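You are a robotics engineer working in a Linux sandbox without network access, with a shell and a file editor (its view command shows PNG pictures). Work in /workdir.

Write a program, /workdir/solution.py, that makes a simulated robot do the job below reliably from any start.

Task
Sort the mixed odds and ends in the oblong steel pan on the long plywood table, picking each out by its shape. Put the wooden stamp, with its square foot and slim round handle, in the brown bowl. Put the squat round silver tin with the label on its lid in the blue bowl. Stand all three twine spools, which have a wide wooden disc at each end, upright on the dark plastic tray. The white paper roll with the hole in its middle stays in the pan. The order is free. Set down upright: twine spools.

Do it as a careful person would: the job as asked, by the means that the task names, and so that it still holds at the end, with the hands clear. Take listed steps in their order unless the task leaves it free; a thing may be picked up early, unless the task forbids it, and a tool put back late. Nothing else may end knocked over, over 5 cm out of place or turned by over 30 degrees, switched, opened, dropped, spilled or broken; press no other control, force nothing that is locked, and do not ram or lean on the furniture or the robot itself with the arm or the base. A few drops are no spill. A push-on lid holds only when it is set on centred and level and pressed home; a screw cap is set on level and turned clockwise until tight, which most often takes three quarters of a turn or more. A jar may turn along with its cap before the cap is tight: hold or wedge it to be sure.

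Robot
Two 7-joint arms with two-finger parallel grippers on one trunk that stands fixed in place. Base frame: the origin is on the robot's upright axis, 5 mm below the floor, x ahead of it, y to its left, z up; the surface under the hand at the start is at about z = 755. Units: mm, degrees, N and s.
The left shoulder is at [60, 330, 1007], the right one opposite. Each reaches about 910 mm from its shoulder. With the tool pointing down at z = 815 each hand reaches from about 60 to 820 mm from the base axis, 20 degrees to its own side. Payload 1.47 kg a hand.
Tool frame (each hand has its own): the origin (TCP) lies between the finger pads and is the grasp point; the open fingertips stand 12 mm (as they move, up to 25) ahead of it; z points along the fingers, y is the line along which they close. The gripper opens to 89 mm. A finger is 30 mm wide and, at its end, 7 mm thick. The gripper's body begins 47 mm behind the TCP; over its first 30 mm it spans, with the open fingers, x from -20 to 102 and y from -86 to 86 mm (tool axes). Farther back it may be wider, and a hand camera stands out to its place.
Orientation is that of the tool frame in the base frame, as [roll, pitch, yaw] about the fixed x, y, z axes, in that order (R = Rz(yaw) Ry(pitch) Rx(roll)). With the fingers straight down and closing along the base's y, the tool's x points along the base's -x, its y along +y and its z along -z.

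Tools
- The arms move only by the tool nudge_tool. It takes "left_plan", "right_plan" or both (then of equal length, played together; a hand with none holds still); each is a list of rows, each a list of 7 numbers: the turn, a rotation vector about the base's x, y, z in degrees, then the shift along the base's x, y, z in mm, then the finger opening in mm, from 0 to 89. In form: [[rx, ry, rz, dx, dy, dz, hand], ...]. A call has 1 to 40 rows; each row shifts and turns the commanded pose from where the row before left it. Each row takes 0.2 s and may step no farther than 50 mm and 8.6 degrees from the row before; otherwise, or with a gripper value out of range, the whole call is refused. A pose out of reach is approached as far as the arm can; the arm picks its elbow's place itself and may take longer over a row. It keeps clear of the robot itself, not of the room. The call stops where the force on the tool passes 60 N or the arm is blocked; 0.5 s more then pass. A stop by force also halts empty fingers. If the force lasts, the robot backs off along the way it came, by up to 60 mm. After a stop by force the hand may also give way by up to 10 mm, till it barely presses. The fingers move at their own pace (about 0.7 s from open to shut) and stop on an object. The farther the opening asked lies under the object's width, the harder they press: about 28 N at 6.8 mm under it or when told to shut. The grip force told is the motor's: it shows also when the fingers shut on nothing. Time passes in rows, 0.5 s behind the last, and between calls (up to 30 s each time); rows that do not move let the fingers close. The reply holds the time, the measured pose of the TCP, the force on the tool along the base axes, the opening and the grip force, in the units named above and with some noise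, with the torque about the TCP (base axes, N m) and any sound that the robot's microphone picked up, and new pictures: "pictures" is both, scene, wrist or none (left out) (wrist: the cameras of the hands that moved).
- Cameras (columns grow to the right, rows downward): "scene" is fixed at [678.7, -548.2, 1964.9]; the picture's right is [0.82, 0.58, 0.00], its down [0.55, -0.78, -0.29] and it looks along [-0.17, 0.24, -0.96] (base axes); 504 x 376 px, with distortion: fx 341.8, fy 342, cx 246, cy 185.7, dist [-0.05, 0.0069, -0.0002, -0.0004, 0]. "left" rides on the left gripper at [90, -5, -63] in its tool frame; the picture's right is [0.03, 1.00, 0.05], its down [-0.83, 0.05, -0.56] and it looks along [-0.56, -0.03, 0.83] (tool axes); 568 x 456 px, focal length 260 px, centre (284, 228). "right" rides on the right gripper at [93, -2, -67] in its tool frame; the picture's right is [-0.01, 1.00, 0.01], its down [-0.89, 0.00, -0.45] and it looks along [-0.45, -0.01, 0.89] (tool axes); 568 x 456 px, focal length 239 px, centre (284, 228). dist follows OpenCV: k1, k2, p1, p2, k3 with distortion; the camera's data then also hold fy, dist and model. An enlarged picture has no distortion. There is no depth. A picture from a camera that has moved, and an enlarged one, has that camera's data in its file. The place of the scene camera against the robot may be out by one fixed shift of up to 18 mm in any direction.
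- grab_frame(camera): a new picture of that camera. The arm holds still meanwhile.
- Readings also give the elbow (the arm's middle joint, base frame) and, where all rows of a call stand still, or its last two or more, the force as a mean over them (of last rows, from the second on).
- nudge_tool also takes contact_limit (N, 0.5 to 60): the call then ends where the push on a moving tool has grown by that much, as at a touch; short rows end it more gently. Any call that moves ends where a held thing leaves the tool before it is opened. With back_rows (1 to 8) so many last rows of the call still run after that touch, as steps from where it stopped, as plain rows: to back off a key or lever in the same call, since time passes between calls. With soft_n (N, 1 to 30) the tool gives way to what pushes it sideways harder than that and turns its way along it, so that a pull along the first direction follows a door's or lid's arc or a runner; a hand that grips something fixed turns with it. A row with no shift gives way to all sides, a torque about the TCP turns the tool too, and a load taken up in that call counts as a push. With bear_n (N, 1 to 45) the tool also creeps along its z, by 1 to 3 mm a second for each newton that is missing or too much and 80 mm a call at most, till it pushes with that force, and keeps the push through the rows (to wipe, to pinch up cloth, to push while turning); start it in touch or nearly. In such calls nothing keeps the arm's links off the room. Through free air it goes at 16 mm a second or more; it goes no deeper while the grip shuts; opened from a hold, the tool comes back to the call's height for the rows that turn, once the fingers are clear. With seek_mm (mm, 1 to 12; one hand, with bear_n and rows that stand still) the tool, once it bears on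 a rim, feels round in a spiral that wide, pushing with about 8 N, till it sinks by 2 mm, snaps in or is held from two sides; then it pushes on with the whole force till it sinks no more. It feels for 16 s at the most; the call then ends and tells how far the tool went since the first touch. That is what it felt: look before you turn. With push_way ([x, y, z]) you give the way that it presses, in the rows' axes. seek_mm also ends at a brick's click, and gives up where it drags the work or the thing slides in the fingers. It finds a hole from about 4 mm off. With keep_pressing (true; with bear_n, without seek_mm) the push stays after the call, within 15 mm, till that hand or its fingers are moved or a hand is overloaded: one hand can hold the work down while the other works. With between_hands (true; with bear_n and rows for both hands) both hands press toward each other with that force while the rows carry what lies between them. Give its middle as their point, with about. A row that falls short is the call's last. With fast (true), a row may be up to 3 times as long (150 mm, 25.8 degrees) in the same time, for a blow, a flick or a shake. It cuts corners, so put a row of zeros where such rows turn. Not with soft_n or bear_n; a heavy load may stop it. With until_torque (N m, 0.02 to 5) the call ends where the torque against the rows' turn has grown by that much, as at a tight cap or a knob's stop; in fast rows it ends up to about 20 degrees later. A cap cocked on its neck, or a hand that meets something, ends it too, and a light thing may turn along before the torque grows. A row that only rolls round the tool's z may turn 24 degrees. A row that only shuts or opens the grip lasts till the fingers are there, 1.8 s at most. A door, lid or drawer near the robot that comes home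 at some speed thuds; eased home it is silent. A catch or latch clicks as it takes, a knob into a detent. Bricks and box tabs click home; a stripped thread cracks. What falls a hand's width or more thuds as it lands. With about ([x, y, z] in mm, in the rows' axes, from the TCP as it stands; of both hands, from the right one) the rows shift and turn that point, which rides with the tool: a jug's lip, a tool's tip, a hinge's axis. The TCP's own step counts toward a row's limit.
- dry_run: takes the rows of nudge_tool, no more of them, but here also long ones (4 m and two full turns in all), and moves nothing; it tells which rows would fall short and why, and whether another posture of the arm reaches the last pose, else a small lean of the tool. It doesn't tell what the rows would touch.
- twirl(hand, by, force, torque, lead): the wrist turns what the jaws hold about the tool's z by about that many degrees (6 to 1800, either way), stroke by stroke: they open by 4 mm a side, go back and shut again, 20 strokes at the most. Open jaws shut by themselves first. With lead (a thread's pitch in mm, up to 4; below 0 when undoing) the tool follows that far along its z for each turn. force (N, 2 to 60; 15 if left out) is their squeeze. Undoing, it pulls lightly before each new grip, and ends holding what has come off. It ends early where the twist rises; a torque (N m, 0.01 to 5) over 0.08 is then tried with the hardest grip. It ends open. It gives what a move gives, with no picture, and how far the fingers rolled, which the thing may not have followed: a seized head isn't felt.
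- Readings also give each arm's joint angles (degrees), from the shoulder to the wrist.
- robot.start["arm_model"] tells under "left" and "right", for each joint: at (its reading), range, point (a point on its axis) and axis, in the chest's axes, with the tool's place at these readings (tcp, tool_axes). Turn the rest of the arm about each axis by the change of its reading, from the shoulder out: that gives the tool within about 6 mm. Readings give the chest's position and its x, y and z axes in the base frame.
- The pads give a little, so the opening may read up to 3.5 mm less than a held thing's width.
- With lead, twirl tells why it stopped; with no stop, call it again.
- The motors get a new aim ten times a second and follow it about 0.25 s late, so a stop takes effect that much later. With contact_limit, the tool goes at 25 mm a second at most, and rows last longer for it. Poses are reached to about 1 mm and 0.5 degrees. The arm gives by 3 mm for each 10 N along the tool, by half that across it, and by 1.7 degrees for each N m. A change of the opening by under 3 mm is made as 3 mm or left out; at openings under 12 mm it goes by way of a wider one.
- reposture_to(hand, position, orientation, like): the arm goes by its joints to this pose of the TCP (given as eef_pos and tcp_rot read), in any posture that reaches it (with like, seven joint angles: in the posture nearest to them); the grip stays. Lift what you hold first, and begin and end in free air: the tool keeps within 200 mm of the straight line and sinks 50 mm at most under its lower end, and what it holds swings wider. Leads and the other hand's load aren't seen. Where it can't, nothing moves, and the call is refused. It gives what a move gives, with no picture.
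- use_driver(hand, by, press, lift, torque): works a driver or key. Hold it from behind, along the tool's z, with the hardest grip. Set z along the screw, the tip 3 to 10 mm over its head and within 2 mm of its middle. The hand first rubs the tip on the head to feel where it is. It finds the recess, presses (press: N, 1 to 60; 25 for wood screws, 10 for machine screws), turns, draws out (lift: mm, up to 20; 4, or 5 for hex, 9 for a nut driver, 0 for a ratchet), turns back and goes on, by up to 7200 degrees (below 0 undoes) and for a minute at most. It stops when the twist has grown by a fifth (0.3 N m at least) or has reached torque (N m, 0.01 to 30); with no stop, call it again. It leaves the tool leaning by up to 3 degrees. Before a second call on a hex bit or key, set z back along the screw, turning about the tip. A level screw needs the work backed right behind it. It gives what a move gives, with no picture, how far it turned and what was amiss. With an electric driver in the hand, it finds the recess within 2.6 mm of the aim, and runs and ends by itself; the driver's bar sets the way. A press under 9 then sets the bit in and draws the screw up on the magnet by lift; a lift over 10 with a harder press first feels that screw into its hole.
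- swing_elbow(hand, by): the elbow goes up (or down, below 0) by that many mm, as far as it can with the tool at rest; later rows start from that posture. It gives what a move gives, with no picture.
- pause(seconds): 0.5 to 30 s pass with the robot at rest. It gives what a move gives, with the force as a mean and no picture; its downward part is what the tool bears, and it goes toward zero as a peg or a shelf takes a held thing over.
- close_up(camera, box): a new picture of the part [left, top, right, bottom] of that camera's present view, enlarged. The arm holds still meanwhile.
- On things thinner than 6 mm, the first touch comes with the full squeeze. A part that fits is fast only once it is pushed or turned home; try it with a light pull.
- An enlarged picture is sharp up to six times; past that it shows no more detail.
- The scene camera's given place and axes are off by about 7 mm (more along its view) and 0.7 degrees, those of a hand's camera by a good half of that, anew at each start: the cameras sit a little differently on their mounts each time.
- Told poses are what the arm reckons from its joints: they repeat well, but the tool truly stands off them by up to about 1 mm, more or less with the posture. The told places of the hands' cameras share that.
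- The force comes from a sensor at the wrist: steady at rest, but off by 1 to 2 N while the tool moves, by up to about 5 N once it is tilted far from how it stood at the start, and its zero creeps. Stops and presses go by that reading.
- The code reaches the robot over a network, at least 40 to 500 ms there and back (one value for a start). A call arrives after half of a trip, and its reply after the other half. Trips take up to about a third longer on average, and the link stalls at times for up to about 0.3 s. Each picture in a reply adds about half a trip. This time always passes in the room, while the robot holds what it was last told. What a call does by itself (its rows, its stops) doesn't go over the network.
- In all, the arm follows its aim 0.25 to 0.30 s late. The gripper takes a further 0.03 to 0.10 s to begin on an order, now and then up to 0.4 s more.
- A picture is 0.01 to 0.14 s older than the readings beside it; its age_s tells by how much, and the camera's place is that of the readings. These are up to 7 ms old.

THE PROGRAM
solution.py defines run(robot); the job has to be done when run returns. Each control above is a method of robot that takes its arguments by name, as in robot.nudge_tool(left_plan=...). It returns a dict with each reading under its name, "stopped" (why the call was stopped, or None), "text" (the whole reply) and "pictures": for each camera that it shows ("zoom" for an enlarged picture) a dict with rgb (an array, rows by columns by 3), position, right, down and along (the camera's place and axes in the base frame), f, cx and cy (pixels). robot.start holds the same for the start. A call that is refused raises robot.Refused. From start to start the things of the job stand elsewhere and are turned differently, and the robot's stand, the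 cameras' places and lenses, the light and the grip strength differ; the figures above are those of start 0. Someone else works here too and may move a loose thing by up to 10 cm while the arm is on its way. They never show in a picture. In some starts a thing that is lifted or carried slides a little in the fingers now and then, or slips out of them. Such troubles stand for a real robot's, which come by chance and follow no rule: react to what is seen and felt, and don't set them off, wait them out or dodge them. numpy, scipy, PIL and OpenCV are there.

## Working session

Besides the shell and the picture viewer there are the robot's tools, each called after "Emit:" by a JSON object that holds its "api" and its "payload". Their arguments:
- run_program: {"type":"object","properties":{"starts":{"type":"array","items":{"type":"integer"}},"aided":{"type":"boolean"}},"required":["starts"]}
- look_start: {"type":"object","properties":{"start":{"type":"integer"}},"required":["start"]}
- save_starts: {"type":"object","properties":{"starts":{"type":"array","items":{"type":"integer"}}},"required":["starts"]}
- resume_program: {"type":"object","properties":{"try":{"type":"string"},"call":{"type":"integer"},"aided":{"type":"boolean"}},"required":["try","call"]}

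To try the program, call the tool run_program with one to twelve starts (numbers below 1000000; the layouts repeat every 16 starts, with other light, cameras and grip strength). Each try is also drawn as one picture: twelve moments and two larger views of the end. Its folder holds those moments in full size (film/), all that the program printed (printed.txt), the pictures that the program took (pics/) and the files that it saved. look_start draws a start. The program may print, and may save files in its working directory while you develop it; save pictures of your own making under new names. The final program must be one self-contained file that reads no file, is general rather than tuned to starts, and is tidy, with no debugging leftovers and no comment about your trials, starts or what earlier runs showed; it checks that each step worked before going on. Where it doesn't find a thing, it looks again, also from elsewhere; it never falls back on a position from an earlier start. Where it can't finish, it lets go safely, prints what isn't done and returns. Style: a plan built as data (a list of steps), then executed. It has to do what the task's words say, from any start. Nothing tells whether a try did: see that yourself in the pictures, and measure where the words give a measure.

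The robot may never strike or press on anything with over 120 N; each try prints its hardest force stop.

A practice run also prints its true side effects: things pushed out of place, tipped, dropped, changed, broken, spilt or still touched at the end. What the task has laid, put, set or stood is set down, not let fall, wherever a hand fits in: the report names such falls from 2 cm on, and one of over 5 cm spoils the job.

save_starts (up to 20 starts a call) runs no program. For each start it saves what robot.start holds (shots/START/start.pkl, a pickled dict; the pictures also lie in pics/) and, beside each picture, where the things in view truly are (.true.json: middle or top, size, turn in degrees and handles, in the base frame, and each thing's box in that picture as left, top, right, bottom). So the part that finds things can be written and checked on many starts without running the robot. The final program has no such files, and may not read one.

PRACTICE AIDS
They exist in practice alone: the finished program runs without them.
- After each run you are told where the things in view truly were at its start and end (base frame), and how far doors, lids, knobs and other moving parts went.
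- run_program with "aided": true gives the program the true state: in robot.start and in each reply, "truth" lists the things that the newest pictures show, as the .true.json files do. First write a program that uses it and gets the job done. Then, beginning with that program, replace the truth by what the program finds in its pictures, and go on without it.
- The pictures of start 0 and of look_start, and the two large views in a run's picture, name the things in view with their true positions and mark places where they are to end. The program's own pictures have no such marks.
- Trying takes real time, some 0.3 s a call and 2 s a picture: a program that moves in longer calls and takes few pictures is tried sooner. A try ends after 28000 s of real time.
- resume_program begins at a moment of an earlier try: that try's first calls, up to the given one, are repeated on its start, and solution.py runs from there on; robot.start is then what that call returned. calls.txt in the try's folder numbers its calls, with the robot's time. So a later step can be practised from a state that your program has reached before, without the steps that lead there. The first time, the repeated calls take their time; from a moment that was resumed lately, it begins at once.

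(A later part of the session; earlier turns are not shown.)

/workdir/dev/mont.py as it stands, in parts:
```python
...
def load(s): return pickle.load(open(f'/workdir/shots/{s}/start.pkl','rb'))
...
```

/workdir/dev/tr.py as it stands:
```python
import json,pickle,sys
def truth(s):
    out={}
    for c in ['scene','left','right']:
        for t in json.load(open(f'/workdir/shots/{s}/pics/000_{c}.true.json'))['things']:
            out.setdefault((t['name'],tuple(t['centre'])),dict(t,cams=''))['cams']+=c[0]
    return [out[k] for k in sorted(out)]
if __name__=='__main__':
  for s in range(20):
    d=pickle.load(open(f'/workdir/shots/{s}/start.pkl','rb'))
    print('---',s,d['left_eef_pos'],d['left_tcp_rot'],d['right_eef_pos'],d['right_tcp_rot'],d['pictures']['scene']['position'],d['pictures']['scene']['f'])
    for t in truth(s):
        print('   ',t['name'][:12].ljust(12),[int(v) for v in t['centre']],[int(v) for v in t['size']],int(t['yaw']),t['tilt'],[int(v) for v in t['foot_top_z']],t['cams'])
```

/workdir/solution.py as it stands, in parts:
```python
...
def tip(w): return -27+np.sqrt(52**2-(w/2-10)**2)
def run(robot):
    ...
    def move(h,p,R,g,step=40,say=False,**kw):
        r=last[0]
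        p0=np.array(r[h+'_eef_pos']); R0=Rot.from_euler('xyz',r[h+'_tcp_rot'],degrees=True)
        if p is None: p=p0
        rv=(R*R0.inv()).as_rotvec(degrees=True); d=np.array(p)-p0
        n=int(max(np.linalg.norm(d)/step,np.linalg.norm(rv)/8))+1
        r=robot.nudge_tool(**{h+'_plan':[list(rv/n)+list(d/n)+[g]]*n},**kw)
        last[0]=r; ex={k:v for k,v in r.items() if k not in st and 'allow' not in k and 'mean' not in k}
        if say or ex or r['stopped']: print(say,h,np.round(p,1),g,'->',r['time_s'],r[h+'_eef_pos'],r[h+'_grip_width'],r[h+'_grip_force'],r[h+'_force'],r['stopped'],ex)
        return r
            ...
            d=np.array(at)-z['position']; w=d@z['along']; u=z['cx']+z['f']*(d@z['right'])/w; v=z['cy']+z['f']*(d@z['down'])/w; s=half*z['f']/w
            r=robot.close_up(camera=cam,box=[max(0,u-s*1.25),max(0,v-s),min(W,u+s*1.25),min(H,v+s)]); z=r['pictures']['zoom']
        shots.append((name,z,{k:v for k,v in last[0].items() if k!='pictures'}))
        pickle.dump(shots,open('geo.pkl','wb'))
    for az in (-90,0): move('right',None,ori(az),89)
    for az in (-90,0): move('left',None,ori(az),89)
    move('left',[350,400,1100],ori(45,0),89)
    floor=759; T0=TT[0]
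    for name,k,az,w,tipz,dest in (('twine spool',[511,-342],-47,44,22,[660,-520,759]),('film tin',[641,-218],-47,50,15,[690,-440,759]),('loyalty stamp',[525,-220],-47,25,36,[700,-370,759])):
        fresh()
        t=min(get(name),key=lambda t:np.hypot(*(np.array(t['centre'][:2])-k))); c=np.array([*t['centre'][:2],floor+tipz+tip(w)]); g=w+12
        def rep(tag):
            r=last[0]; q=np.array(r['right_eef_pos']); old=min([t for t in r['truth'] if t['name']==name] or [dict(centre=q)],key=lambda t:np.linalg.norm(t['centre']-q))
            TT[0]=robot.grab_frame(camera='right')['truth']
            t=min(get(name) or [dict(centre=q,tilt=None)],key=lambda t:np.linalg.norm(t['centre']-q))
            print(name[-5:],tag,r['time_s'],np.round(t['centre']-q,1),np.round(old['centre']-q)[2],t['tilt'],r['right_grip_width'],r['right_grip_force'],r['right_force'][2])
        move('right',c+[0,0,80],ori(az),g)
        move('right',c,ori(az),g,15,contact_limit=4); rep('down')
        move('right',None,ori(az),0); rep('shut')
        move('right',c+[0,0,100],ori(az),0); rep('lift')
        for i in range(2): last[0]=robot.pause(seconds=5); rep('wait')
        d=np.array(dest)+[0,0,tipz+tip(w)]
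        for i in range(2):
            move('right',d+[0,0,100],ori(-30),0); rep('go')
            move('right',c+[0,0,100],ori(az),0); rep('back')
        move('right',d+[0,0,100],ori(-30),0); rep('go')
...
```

```bash
mkdir -p /workdir/src; cd /workdir/src; cat > a_shapes.py <<'E'
"""Sorts the odds and ends of a steel pan into two bowls and onto a tray.

Everything is found by fitting its shape to the pictures. Each round surveys the table, builds
a plan (a list of steps) for whatever is not yet in its place and executes it. A step that finds
something amiss ends the round, and the next round starts from what is then seen.
Units: mm, degrees and N, in the robot's base frame.
"""
from collections import namedtuple
from dataclasses import dataclass, replace
from functools import lru_cache
from itertools import product

import cv2
import numpy as np
from scipy.optimize import least_squares, minimize
from scipy.spatial.transform import Rotation

# ---------------------------------------------------------------- the job

GOALS = {"spool": "tray", "stamp": "brown bowl", "tin": "blue bowl", "roll": "pan"}
COUNTS = {"roll": 1, "spool": 3, "tin": 1, "stamp": 1}
MUST_STAND = {"spool"}
HOLDERS = ("tray", "pan", "blue bowl", "brown bowl")
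ROUGH_TABLE_Z = 755.0

UP = np.array([0.0, 0.0, 1.0])


class Setback(Exception):
    """A step did not work out; the table has to be surveyed again."""


# ---------------------------------------------------------------- geometry

def wrap(angle):
    return (angle + 180.0) % 360.0 - 180.0


def heading(azimuth):
    return np.array([np.cos(np.radians(azimuth)), np.sin(np.radians(azimuth)), 0.0])


def azimuth_of(vector):
    return float(np.degrees(np.arctan2(vector[1], vector[0])))


def unit(vectors):
    return vectors / (np.linalg.norm(vectors, axis=-1, keepdims=True) + 1e-9)


def apart(a, b):
    """Distance as seen from above."""
    return np.linalg.norm((a - b)[..., :2], axis=-1)


def frame(yaw, tilt):
    """Axes whose z leans by tilt toward the azimuth yaw."""
    out, side = heading(yaw), heading(yaw + 90.0)
    cos, sin = np.cos(np.radians(tilt)), np.sin(np.radians(tilt))
    return np.column_stack([cos * out - sin * UP, side, sin * out + cos * UP])


def grid(half_x, half_y, step):
    """Level offsets that cover a rectangle."""
    xs, ys = (np.arange(-(half // step), half // step + 1) * step for half in (half_x, half_y))
    return np.stack(np.meshgrid(xs, ys, [0.0]), axis=-1).reshape(-1, 3)


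def box_distance(x, y, half_x, half_y, corner):
    """Signed distance to a rectangle with rounded corners."""
    dx, dy = np.abs(x) - half_x + corner, np.abs(y) - half_y + corner
    outside = np.sqrt(np.maximum(dx, 0) ** 2 + np.maximum(dy, 0) ** 2)
    return outside + np.minimum(np.maximum(dx, dy), 0) - corner


# ---------------------------------------------------------------- shapes

# half: half the extent along the shape's own axes, whose origin is its middle.
Shape = namedtuple("Shape", "half corner")
SHAPES = {
    "spool": Shape((22, 22, 22), 22), "tin": Shape((25, 25, 17.5), 25), "roll": Shape((26, 26, 20), 26),
    "stamp": Shape((16, 16, 29), 1), "pan": Shape((85, 150, 32.5), 5), "tray": Shape((140, 200, 8), 15),
    "blue bowl": Shape((62, 62, 28.5), 62), "brown bowl": Shape((62, 62, 28.5), 62),
}
WALL = 4.0
BOWL_FLOOR_RADIUS = 27.0


@dataclass(eq=False)
class Thing:
    kind: str
    at: np.ndarray
    yaw: float = 0.0
    tilt: float = 0.0
    scale: float = 1.0
    score: float = 0.0

    @property
    def axes(self):
        return frame(self.yaw, self.tilt)

    @property
    def half(self):
        return self.scale * np.array(SHAPES[self.kind].half)

    @property
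    def stands(self):
        return abs(np.sin(np.radians(self.tilt))) < 0.2

    @property
    def extent(self):
        """Half its length along its heading, half its width and half its height, as it lies."""
        x, y, z = self.half
        cos, sin = abs(np.cos(np.radians(self.tilt))), abs(np.sin(np.radians(self.tilt)))
        return np.array([cos * x + sin * z, y, cos * z + sin * x])

    @property
    def top(self):
        return self.at[2] + self.extent[2]

    @property
    def bottom(self):
        return self.at[2] - self.extent[2]

    def place(self, points):
        """Points of the shape in the base frame."""
        return self.at + self.scale * np.asarray(points, float) @ self.axes.T

    def outside_by(self, points):
        """How far points lie outside the footprint (negative: inside)."""
        local = (points - self.at) @ frame(self.yaw, 0.0)
        corner = self.scale * SHAPES[self.kind].corner if self.stands else 1.0
        return box_distance(local[..., 0], local[..., 1], *self.extent[:2], corner)

    def distance(self, points):
        """Distance of points to the thing or, if it is a holder, to its walls."""
        level, above = self.outside_by(points), points[..., 2] - self.top
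        if self.kind.endswith("bowl"):
            slope = (self.half[0] - WALL - BOWL_FLOOR_RADIUS) / (2 * self.half[2] - WALL)
            inner = (slope * np.minimum(above, 0) - level - WALL) / np.hypot(1, slope)
            level = np.maximum(level, inner)
        elif self.kind in HOLDERS:
            level = np.maximum(level - 2 * WALL, -level - WALL)
        clear = np.sqrt(np.maximum(level, 0) ** 2 + np.maximum(above, 0) ** 2)
        return clear + np.minimum(np.maximum(level, above), 0)

E
cat > c_arm.py <<'E'

# ---------------------------------------------------------------- arms

@dataclass(eq=False)
class Pose:
    """A tool pose whose fingers close along a level line.

    azimuth is the way that the camera's side faces; lean swings the fingers toward that side.
    """
    at: np.ndarray
    azimuth: float
    lean: float = 0.0

    @property
    def axes(self):
        return frame(self.azimuth, -self.lean) * [1, -1, -1]

    def raised(self, by):
        return replace(self, at=self.at + by * UP)

    def at_height(self, z):
        return self.raised(z - self.at[2])

    def toward(self, other, share):
        return Pose(self.at + share * (other.at - self.at),
                    self.azimuth + share * (other.azimuth - self.azimuth),
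                    self.lean + share * (other.lean - self.lean))


def tip_length(opening):
    """How far the fingertips stand ahead of the TCP: the fingers swing on 52 mm links."""
    return np.sqrt(52.0 ** 2 - (opening / 2 - 10.0) ** 2) - 27.0


@lru_cache(maxsize=None)
def hand_points(opening):
    """Points on the outside of the fingers, the hand and its camera, in the tool frame."""
    # Each edge: half its width, how far it lies behind the pad's face, and back from the tip.
    edges = [(15, 0, 0), (15, 6.5, 0), (15, 6.5, 10), (15, 6.5, 20), (15, 6.5, 30), (15, 6.5, 39),
             (6, 13.5, 9), (8.5, 13.5, 14), (8.5, 13.5, 26), (14, 14, 40), (14, 18, 45),
             (14, 22, 50), (14, 29, 57), (14, 36, 64), (7, 47, 74)]
    points = [(x, side * (opening / 2 + behind), tip_length(opening) - back)
              for half, behind, back in edges for side in (-1, 1)
              for x in np.linspace(-half, half, 7 if back == 0 else 3)]
    slabs = [((-20, 20), 50, -47), ((-28, 28), 52, -90), ((-56, -30), 17, -85),
             ((-56, 45), 50, -135), ((-50, 50), 50, -190), ((78, 102), 14, -50), ((106,), 14, -66)]
    points += [(x, y, z) for xs, half, z in slabs for x in xs for y in np.linspace(-half, half, 5)]
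    return np.array(points, float)


class Arm:
    """One arm: keeps track of its commanded pose and moves it along straight lines."""

    WIDE_OPEN = 89.0
    STRETCH_MARGIN = 13.0
    MAX_TWIST = 125.0

    def __init__(self, robot, side):
        self.robot, self.side, self.reading = robot, side, robot.start
        model = robot.start["arm_model"][side]
        joints, tool_z = np.array(model["point"]), np.array(model["tool_axes"])[2]
        chest_axes = np.array(robot.start["chest axes"])
        self.shoulder = np.array(robot.start["chest position"]) + joints[1] @ chest_axes
        self.span = np.linalg.norm(joints[3] - joints[1]) + np.linalg.norm(joints[5] - joints[3])
        self.hand_length = (model["tcp"] - joints[5]) @ tool_z
        self.wrist_offset = np.linalg.norm(np.cross(model["tcp"] - joints[5], tool_z))
        self.twist_sign = -np.sign(np.dot(model["axis"][6], tool_z))
        self.opening = self.WIDE_OPEN
        self.camera_fix = None
        self.pose, self.axes = self.measured_pose(), self.measured_axes()

    def read(self, name):
        return np.array(self.reading[f"{self.side}_{name}"], float)

    def measured_axes(self):
        return Rotation.from_euler("xyz", self.read("tcp_rot"), degrees=True).as_matrix()

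    def measured_pose(self):
        at, axes = self.read("eef_pos"), self.measured_axes()
        wound = self.outward(at) + self.twist_sign * self.read("joint angles")[6]
        azimuth = wound + wrap(azimuth_of(axes[:, 1]) + 90.0 - wound)
        return Pose(at, azimuth, np.degrees(np.arctan2(axes[:, 2] @ heading(azimuth), -axes[2, 2])))

    def outward(self, point):
        """The azimuth from the shoulder to a point; the last joint is mid-range there."""
        return azimuth_of(point - self.shoulder)

    def twist(self, pose):
        return wrap(pose.azimuth - self.outward(pose.at))

    def wrist(self, pose):
        along = pose.axes[:, 2]
        behind = pose.at - self.hand_length * along
        inward = self.shoulder - behind
        return behind + self.wrist_offset * unit(inward - (inward @ along) * along)

    def slack(self, pose):
        """How much reach is left at a pose; negative where the arm does not get there."""
        if abs(self.twist(pose)) > self.MAX_TWIST:
            return -1.0
        stretch = np.linalg.norm(self.wrist(pose) - self.shoulder)
        return min(self.span - self.STRETCH_MARGIN - stretch, stretch - 0.3 * self.span)

    def move(self, goal, step=45.0, touch=None):
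        """Goes to a pose, easing in and out, or evenly until a touch. True if it got there."""
        goal = replace(goal, azimuth=self.outward(goal.at) + self.twist(goal))
        turn = np.hypot(goal.azimuth - self.pose.azimuth, goal.lean - self.pose.lean)
        count = max(np.linalg.norm(goal.at - self.pose.at) / step, turn / 7.5)
        shares = np.linspace(0, 1, int(count * (1.0 if touch else 1.5)) + 2)[1:]
        if not touch:
            shares = shares ** 2 * (3 - 2 * shares)
        path = [self.pose.toward(goal, share) for share in shares]
        for first in range(0, len(path), 40):
            if not self.follow(path[first:first + 40], touch):
                return False
        return True

    def follow(self, path, touch=None):
        rows = []
        for pose in path:
            turn = Rotation.from_matrix(pose.axes @ self.axes.T).as_rotvec(degrees=True)
            turn *= min(1.0, 8.5 / (np.linalg.norm(turn) + 1e-9))
            rows.append([float(value) for value in (*turn, *(pose.at - self.pose.at), self.opening)])
            self.axes = Rotation.from_rotvec(turn, degrees=True).as_matrix() @ self.axes
            self.pose = pose
        options = {"contact_limit": touch} if touch else {}
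        self.reading = self.robot.nudge_tool(**{f"{self.side}_plan": rows}, **options)
        miss = self.read("eef_pos") - self.pose.at
        askew = Rotation.from_matrix(self.measured_axes() @ self.axes.T).as_rotvec()
        if (self.reading["stopped"] or "out of reach" in self.reading["text"]
                or np.linalg.norm(miss) > 5.0 or np.degrees(np.linalg.norm(askew)) > 3.0):
            self.pose, self.axes = self.measured_pose(), self.measured_axes()
            return False
        # The commanded pose is not told, so its estimate is drawn toward the measured one.
        self.pose = replace(self.pose, at=self.pose.at + 0.3 * miss)
        self.axes = Rotation.from_rotvec(0.3 * askew).as_matrix() @ self.axes
        return True

    def grip(self, opening):
        """Sets the fingers and returns the opening that they come to."""
        self.opening = float(np.clip(opening, 0.0, self.WIDE_OPEN))
        rows = [[0.0] * 6 + [self.opening]] * 3
        self.reading = self.robot.nudge_tool(**{f"{self.side}_plan": rows})
        return float(self.read("grip_width"))

E
cat > d_plan.py <<'E'

# ---------------------------------------------------------------- choosing grasps and places

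# pose and opening of the hand, the thing's width between the pads, and how good it is.
Grasp = namedtuple("Grasp", "pose opening width merit")
# A thing in the hand: its middle and axes in the tool frame.
Load = namedtuple("Load", "thing at axes width")
Spot = namedtuple("Spot", "pose merit")

LEANS = (0, 8, 16, 24, 32, 40, 48)
# For a standing thing: how far under its top the pads take it, its width there, and how far
# past that place the fingertips go (the best first).
HOLDS = {"spool": (2, 44, (22, 17, 12)), "tin": (5, 50, (13, 9)),
         "stamp": (1, 25, (20, 15)), "roll": (8, 52, (14, 9))}


def clearance(points, obstacles, floor):
    """The least distance of each set of points (the last axis but one) to anything around."""
    least = points[..., 2].min(axis=-1) - floor
    middle = points.reshape(-1, 3).mean(axis=0)
    spread = apart(points, middle).max()
    for thing in obstacles:
        if thing.outside_by(middle) < spread + 20.0:
            least = np.minimum(least, thing.distance(points).min(axis=-1))
    return least


def posture_cost(arm, pose):
    return (abs(pose.lean) / 20.0 + (arm.twist(pose) / 130.0) ** 2
            + max(0.0, 25.0 - arm.slack(pose)) / 15.0)


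def best_grasp(arm, thing, lean, table, azimuths=None):
    """The grasp with this lean that keeps the fingers farthest from everything else."""
    under, width, depths = HOLDS[thing.kind]
    width *= thing.scale
    point = thing.at + (thing.extent[2] - under) * UP
    if azimuths is None:
        azimuths = arm.outward(point) + np.arange(-120, 121, 6)
    options = list(product(depths, (0, -3, 3, -6, 6), (3, 4.5, 6, 9)))
    offsets = np.array([(shift, 0, depth - tip_length(width)) for depth, shift, _ in options])
    hands = np.array([hand_points(round(width + 2 * gap)) for _, _, gap in options])
    gaps = np.array([gap for _, _, gap in options])
    costs = np.array([0.25 * (depths[0] - depth) + 0.05 * shift ** 2 for depth, shift, _ in options])
    obstacles, best = table.obstacles(thing), None
    for azimuth in azimuths:
        pose = Pose(point, azimuth, lean)
        if min(arm.slack(pose), arm.slack(pose.raised(100.0))) < 0:
            continue
        room = clearance(point + (hands + offsets[:, None]) @ pose.axes.T, obstacles, table.z)
        margins = np.minimum(room, gaps)
        merits = np.where(margins > 0, np.interp(margins, (0, 3, 5, 9), (0, 6, 8.5, 10)), -99) - costs
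        k = int(merits.argmax())
        pose = replace(pose, at=point + pose.axes @ offsets[k])
        merit = merits[k] - posture_cost(arm, pose)
        if margins[k] > 0 and (best is None or merit > best.merit):
            best = Grasp(pose, width + 2 * gaps[k], width, merit)
    return best


def load_of(thing, pose, width):
    return Load(thing, (thing.at - pose.at) @ pose.axes, pose.axes.T @ thing.axes, width)


def carried(load, pose):
    """The held thing as it lies with the hand at a pose."""
    axes = pose.axes @ load.axes
    tilt = np.degrees(np.arccos(np.clip(axes[2, 2], -1, 1)))
    yaw = azimuth_of(axes[:, 2] if 1.0 < tilt < 179.0 else axes[:, 0])
    return replace(load.thing, at=pose.at + pose.axes @ load.at, yaw=yaw, tilt=tilt)


def setting_pose(load, point, azimuth, lean):
    """The pose at which the held thing rests with its middle over a point."""
    held = carried(load, Pose(np.zeros(3), azimuth, lean))
    return Pose(point + held.extent[2] * UP - held.at, azimuth, lean)


def free_points(arm, holder, thing, table):
    """Points of a holder's floor where a thing can go, each with a cost."""
    floor = holder.at + (table.z + WALL - holder.at[2]) * UP
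    if holder.kind.endswith("bowl"):
        return [(floor, 0.0)]
    points = floor + grid(*holder.half[:2], 10.0) @ holder.axes.T
    edge = -holder.outside_by(points)
    room = np.min([other.outside_by(points) for other in table.obstacles(thing) if other is not holder], axis=0)
    costs = (np.maximum(0, 65 - edge) + np.maximum(0, 65 - room)) / 12.0
    order = np.argsort(costs + apart(points, arm.shoulder) / 60.0)
    return [(points[k], costs[k]) for k in order if min(edge[k], room[k]) >= 45][:25]


def best_spot(arm, load, lean, holder, table):
    """Where and how to set a held thing down in a holder."""
    obstacles = [other for other in table.obstacles(load.thing)
                 if other is not holder or not holder.kind.endswith("bowl")]
    hand, best = hand_points(round(load.width + 16)), None
    for (point, cost), twist in product(free_points(arm, holder, load.thing, table), (0, -30, 30, -60, 60)):
        pose = setting_pose(load, point, arm.outward(point) + twist, lean)
        if min(arm.slack(pose), arm.slack(pose.raised(100.0))) < 0:
            continue
        merit = -cost - posture_cost(arm, pose)
        if best is None or merit > best.merit:
            room = clearance(pose.at + hand @ pose.axes.T, obstacles, table.z)
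            merit -= max(0.0, 15.0 - room) / 5.0
            if room > 4.0 and (best is None or merit > best.merit):
                best = Spot(pose, merit)
    return best


Route = namedtuple("Route", "arm grasp spot merit")


def best_route(arms, thing, holder, table):
    """The best way for one of the arms to take a thing to a holder, or None."""
    best = None
    for arm, lean in product(arms, LEANS):
        if best is not None and best.merit > 10.0 - lean / 10.0:
            continue
        grasp = best_grasp(arm, thing, lean, table)
        spot = grasp and best_spot(arm, load_of(thing, grasp.pose, grasp.width), lean, holder, table)
        if spot and (best is None or grasp.merit + spot.merit > best.merit):
            best = Route(arm, grasp, spot, grasp.merit + spot.merit)
    return best


def viewing_pose(arm, point, twist, lean, distance):
    """A pose from which the hand's camera sees a point, drawn toward the shoulder if need be."""
    out = arm.outward(point)
    pose = Pose(point, out + twist, lean)
    eye = point - distance * pose.axes @ unit(np.array([-0.5, 0.0, 0.87]))
    pose = replace(pose, at=eye - pose.axes @ [90.0, 0.0, -64.0])
    for _ in range(40):
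        if arm.slack(pose) > 10.0:
            break
        too_far = apart(pose.at, arm.shoulder) > 0.7 * arm.span
        pose = replace(pose, at=pose.at + (-10.0 if too_far else 10.0) * heading(out))
    return pose

E
cat > ../dev/aided_job.py <<'E'
import pickle, time
NAMES={'twine spool':'spool','film tin':'tin','label roll':'roll','loyalty stamp':'stamp','steel pan':'pan','black serving tray':'tray','rice bowl':'blue bowl','curry bowl':'brown bowl'}
class Table:
    def __init__(s): s.holders={}; s.things=[]; s.z=755
    def obstacles(s,but): return [t for t in [*s.holders.values(),*s.things] if t is not but]
def conv(t): 
    k=NAMES[t['name']]; return Thing(k,np.array(t['centre']),t['yaw'],t['tilt'],t['size'][1]/300 if k=='pan' else 1)
def run(robot):
    arms=[Arm(robot,'left'),Arm(robot,'right')]; table=Table(); shots=[]
    def rec(tag,r,cam,arm=None):
        shots.append(dict(tag=tag,pic=r['pictures'][cam],truth=r['truth'],side=arm and arm.side,reading=arm and {k:v for k,v in arm.reading.items() if k not in('pictures','truth','text','arm_model')}))
        return [conv(t) for t in r['truth'] if t['name'] in NAMES]
    def park(a):
        s=1 if a.side=='left' else -1
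        if a.pose.at[2]<930: a.move(a.pose.at_height(930))
        g=Pose(a.shoulder+380*heading(s*68)+[0,0,40],s*68)
        if np.linalg.norm(g.at-a.pose.at)>10 and not a.move(g): print('PARK FAIL',a.reading['text'][-300:])
    def survey():
        for a in arms: park(a)
        r=robot.grab_frame(camera='scene'); L=rec('scene',r,'scene'); z=r['pictures']['scene']
        table.holders={t.kind:t for t in L if t.kind in HOLDERS}; table.things=[t for t in L if t.kind not in HOLDERS]; table.z=table.holders['tray'].bottom
        return z
    def zoom(z,t,half):
        H,W=z['rgb'].shape[:2]; d=t.at-z['position']; w=d@z['along']; u=z['cx']+z['f']*(d@z['right'])/w; v=z['cy']+z['f']*(d@z['down'])/w; s=half*z['f']/w
        rec('zoom '+t.kind,robot.close_up(camera='scene',box=[max(0,u-s),max(0,v-s),min(W,u+s),min(H,v+s)]),'zoom')
    def look(a,tag):
        L=rec(tag,robot.grab_frame(camera=a.side),a.side,a)
        return L
    def sync(L,tag,held=None):
        for t in L:
            c=[o for o in table.obstacles(None) if o.kind==t.kind]
            if not c: continue
            free=[o for o in c if not any(np.linalg.norm(o.at-u.at)<3 for u in L if u is not t)] or c
            o=min(free,key=lambda o:np.linalg.norm(o.at-t.at))
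            if o is not held and np.linalg.norm(o.at-t.at)>2.5: print('  MOVED',tag,t.kind,o.at,'by',t.at-o.at,round(wrap(t.yaw-o.yaw)),t.tilt)
            o.at,o.yaw,o.tilt=t.at,t.yaw,t.tilt
    def mv(a,tag,*p,**k):
        ok=a.move(*p,**k)
        if not ok and tag!='set': print('  STOP',tag,(a.reading['stopped'] or str([v for k,v in a.reading.items() if 'out of reach' in k]))[:110],a.read('eef_pos'))
        return ok
    z=survey(); rec('zoom all',robot.close_up(camera='scene',box=[0,0,504,376]),'zoom'); zoom(z,table.holders['pan'],200)
    cal=set()
    for n in range(8):
        todo=[t for t in table.things if table.holders[GOALS[t.kind]].outside_by(t.at)>0 and t.stands]
        t0=time.process_time()
        R=[(best_route(arms,t,table.holders[GOALS[t.kind]],table),t) for t in todo]; R=[r for r in R if r[0]]
        if not R: break
        route,t=max(R,key=lambda r:r[0].merit); a=route.arm; g=route.grasp; H=table.holders[GOALS[t.kind]]
        print(t.kind,a.side,'lean',g.pose.lean,'tw',round(a.twist(g.pose)),'open',g.opening,'merit',round(g.merit,1),round(route.spot.merit,1),'cpu',round(time.process_time()-t0,1))
        park(arms[a.side=='left'])
        if a.side not in cal:
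            cal.add(a.side)
            for tw,ln,d in ((-85,5,270),(0,32,290),(0,0,230),(85,5,270)):
                mv(a,'cal',viewing_pose(a,table.holders['pan'].at,tw,ln,d)); sync(look(a,'cal'),'cal')
        for k in range(3):
            a.opening=g.opening; mv(a,'hover',g.pose.raised(90)); old=t.at; sync(look(a,'hover '+t.kind),'hover')
            g=best_grasp(a,t,g.pose.lean,table)
            if g is None or apart(old,t.at)<3: break
        if g is None: continue
        a.opening=g.opening; mv(a,'pre',g.pose.raised(90)); mv(a,'pre',g.pose.raised(60))
        ok=mv(a,'down',g.pose,5,4); sync(look(a,'down '+t.kind),'down')
        if not ok or apart(old,t.at)>5: mv(a,'up',g.pose.raised(90)); continue
        w=a.grip(0); load=load_of(t,g.pose,g.width); log=[]
        def inhand(tag):
            L=look(a,tag+' '+t.kind); p=a.measured_pose(); c=[u for u in L if u.kind==t.kind]
            if c:
                u=min(c,key=lambda u:np.linalg.norm(u.at-p.at)); t.at=u.at; d=(u.at-p.at)@p.axes-load.at
                log.append(f"{tag} {np.round(d).astype(int).tolist()} t{u.tilt} w{a.read('grip_width')}")
            sync(L,tag,t)
            return a.read('grip_width')>g.width-8
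        ok=mv(a,'lift',g.pose.raised(88),30); ok=inhand('lift') and ok
        if ok:
            s=best_spot(a,load,g.pose.lean,H,table).pose
            ok=mv(a,'carry',replace(s.raised(88),at=s.raised(88).at-50*heading(s.azimuth)),35); ok=inhand('carry') and ok
        if ok:
            s=best_spot(a,load,g.pose.lean,H,table).pose
            ok=mv(a,'over',s.raised(88),30) and mv(a,'low',s.raised(28),25); ok=inhand('low') and ok
        if ok:
            free=mv(a,'set',s.raised(-22),2.5,3); inhand('set'); log.append(f'dz {a.pose.at[2]-s.at[2]:.1f} free {free}')
            a.grip(g.width+(7 if t.kind=='tin' else 16)); mv(a,'rise',a.pose.raised(95),30); z0=t.at.copy(); inhand('after'); log[-1]=f'after {t.at-z0} t{t.tilt}'
        print('   ','; '.join(log))
        if not ok:
            robot.pause(seconds=1); a.opening=89; z=survey(); print('  LOST',[(u.kind,u.at,u.tilt) for u in table.things if u.kind==t.kind]); zoom(z,table.holders['pan'],200)
    z=survey()
    for k,h in table.holders.items(): zoom(z,h,{'pan':200,'tray':270}.get(k,110))
    print('left:',[(t.kind,t.tilt) for t in table.things if table.holders[GOALS[t.kind]].outside_by(t.at)>0 or not t.stands])
    pickle.dump(shots,open('shots.pkl','wb'))
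E
cd ..; cat src/a_shapes.py src/c_arm.py src/d_plan.py dev/aided_job.py > solution.py
cat > dev/plantest.py <<'E'
import sys,pickle,time; sys.path[:0]=['/workdir','/workdir/dev']
from solution import *
from tr import truth
class R: pass
for s in range(16):
    r=R(); r.start=pickle.load(open(f'/workdir/shots/{s}/start.pkl','rb'))
    arms=[Arm(r,'left'),Arm(r,'right')]; L=[conv(t) for t in truth(s)]; table=Table()
    table.holders={t.kind:t for t in L if t.kind in HOLDERS}; table.things=[t for t in L if t.kind not in HOLDERS]; table.z=table.holders['tray'].bottom
    out=[]; t0=time.time()
    for n in range(5):
        todo=[t for t in table.things if table.holders[GOALS[t.kind]].outside_by(t.at)>0]
        Q=[(best_route(arms,t,table.holders[GOALS[t.kind]],table),t) for t in todo]; Q=[q for q in Q if q[0]]
        if not Q: out.append('NONE '+str([t.kind for t in todo])); break
        q,t=max(Q,key=lambda q:q[0].merit); g=q.grasp
        out.append(f"{t.kind[:3]} {q.arm.side[0]} L{g.pose.lean} g{(g.opening-g.width)/2} m{g.merit:.1f}/{q.spot.merit:.1f}")
        t.at=carried(load_of(t,g.pose,g.width),q.spot.pose).at
    print(s,[round(a.pose.azimuth) for a in arms],' | '.join(out),round(time.time()-t0,1))
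E
python3 dev/plantest.py
```

```text
0 [-180, -180] spo r L0 g9.0 m10.0/-0.0 | spo r L0 g9.0 m10.0/-0.0 | tin r L0 g6.0 m8.9/-0.0 | spo r L0 g9.0 m9.0/-0.0 | sta l L32 g9.0 m8.4/-2.0 5.9
1 [-180, 180] sta r L0 g9.0 m10.0/-0.0 | tin l L8 g9.0 m9.0/-0.4 | spo r L16 g9.0 m9.2/-0.8 | spo r L16 g9.0 m9.2/-0.8 | spo r L16 g9.0 m8.4/-0.8 7.7
2 [-180, -180] spo r L0 g9.0 m10.0/-0.0 | spo r L0 g9.0 m10.0/-0.0 | spo r L0 g9.0 m10.0/-0.0 | sta l L8 g9.0 m9.3/-0.4 | tin r L0 g6.0 m8.7/-0.0 3.5
3 [-180, 180] sta l L0 g9.0 m10.0/-0.0 | spo r L8 g9.0 m9.6/-0.8 | spo l L16 g4.5 m5.8/-1.2 | tin r L8 g6.0 m8.2/-0.4 | spo l L16 g3.0 m2.3/-1.2 13.5
4 [180, 180] tin l L0 g9.0 m9.9/-0.0 | spo l L8 g9.0 m9.6/-0.4 | sta r L8 g9.0 m9.5/-0.4 | spo l L16 g9.0 m9.2/-1.4 | spo l L24 g9.0 m8.1/-2.0 5.6
5 [-180, 180] spo l L0 g9.0 m10.0/-0.0 | sta r L0 g9.0 m10.0/-0.0 | spo l L0 g6.0 m8.0/-0.0 | spo l L0 g4.5 m7.3/-0.7 | tin l L8 g6.0 m6.9/-0.4 8.4
6 [-180, -180] spo r L0 g9.0 m10.0/-0.0 | spo r L0 g9.0 m10.0/-0.0 | spo r L0 g9.0 m9.0/-0.0 | tin r L0 g6.0 m8.9/-0.0 | sta l L16 g9.0 m9.2/-0.8 3.8
7 [-180, 180] sta r L0 g9.0 m10.0/-0.0 | spo l L8 g9.0 m9.5/-0.8 | spo l L24 g9.0 m7.6/-1.2 | tin l L0 g4.5 m5.0/-0.0 | spo l L24 g4.5 m4.4/-1.6 10.6
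8 [-180, 180] sta r L0 g9.0 m10.0/-0.0 | tin l L0 g4.5 m7.0/-0.0 | spo l L0 g6.0 m8.1/-1.1 | spo l L16 g4.5 m4.9/-1.4 | spo r L8 g4.5 m4.4/-1.7 12.2
9 [-180, 180] spo l L0 g9.0 m10.0/-0.0 | sta l L0 g9.0 m8.9/-0.0 | spo l L8 g9.0 m9.6/-0.4 | tin r L8 g4.5 m7.2/-0.4 | spo r L16 g4.5 m6.1/-0.9 9.5
10 [180, 180] sta r L0 g9.0 m10.0/-0.0 | spo l L0 g9.0 m10.0/-0.7 | tin l L0 g9.0 m9.6/-0.0 | spo l L8 g9.0 m9.6/-0.4 | spo l L8 g9.0 m9.6/-0.4 3.0
11 [-180, 180] sta l L0 g9.0 m10.0/-0.0 | spo l L0 g9.0 m10.0/-0.0 | spo l L0 g9.0 m10.0/-0.7 | spo l L16 g6.0 m8.0/-0.8 | tin r L8 g4.5 m6.5/-0.4 5.7
12 [-180, 180] sta l L0 g9.0 m10.0/-0.0 | spo l L0 g9.0 m10.0/-0.0 | tin l L0 g9.0 m10.0/-0.3 | spo l L8 g9.0 m9.4/-0.4 | spo l L16 g9.0 m8.7/-0.8 3.6
13 [-180, 180] sta l L0 g9.0 m10.0/-0.0 | spo l L0 g9.0 m10.0/-0.3 | spo l L8 g9.0 m9.1/-0.4 | tin l L0 g6.0 m8.6/-0.0 | spo l L24 g6.0 m7.7/-1.2 3.9
14 [-180, 180] sta l L0 g9.0 m10.0/-0.0 | spo l L8 g9.0 m9.6/-0.5 | tin l L8 g6.0 m8.3/-0.4 | spo l L16 g9.0 m8.7/-0.8 | spo l L24 g6.0 m7.7/-1.7 6.1
15 [-180, 180] spo l L0 g9.0 m10.0/-0.0 | sta l L0 g9.0 m9.9/-0.0 | spo l L0 g9.0 m10.0/-0.3 | tin r L8 g9.0 m9.6/-0.4 | spo r L8 g9.0 m9.6/-0.9 4.1
```

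```bash
cd /workdir; sed -i '1a def print(*a):\n    with open("log.txt","a") as f: f.write(" ".join(str(x) for x in a)+"\\n")' dev/aided_job.py; cat src/a_shapes.py src/c_arm.py src/d_plan.py dev/aided_job.py > solution.py
```

```text
(no output)
```

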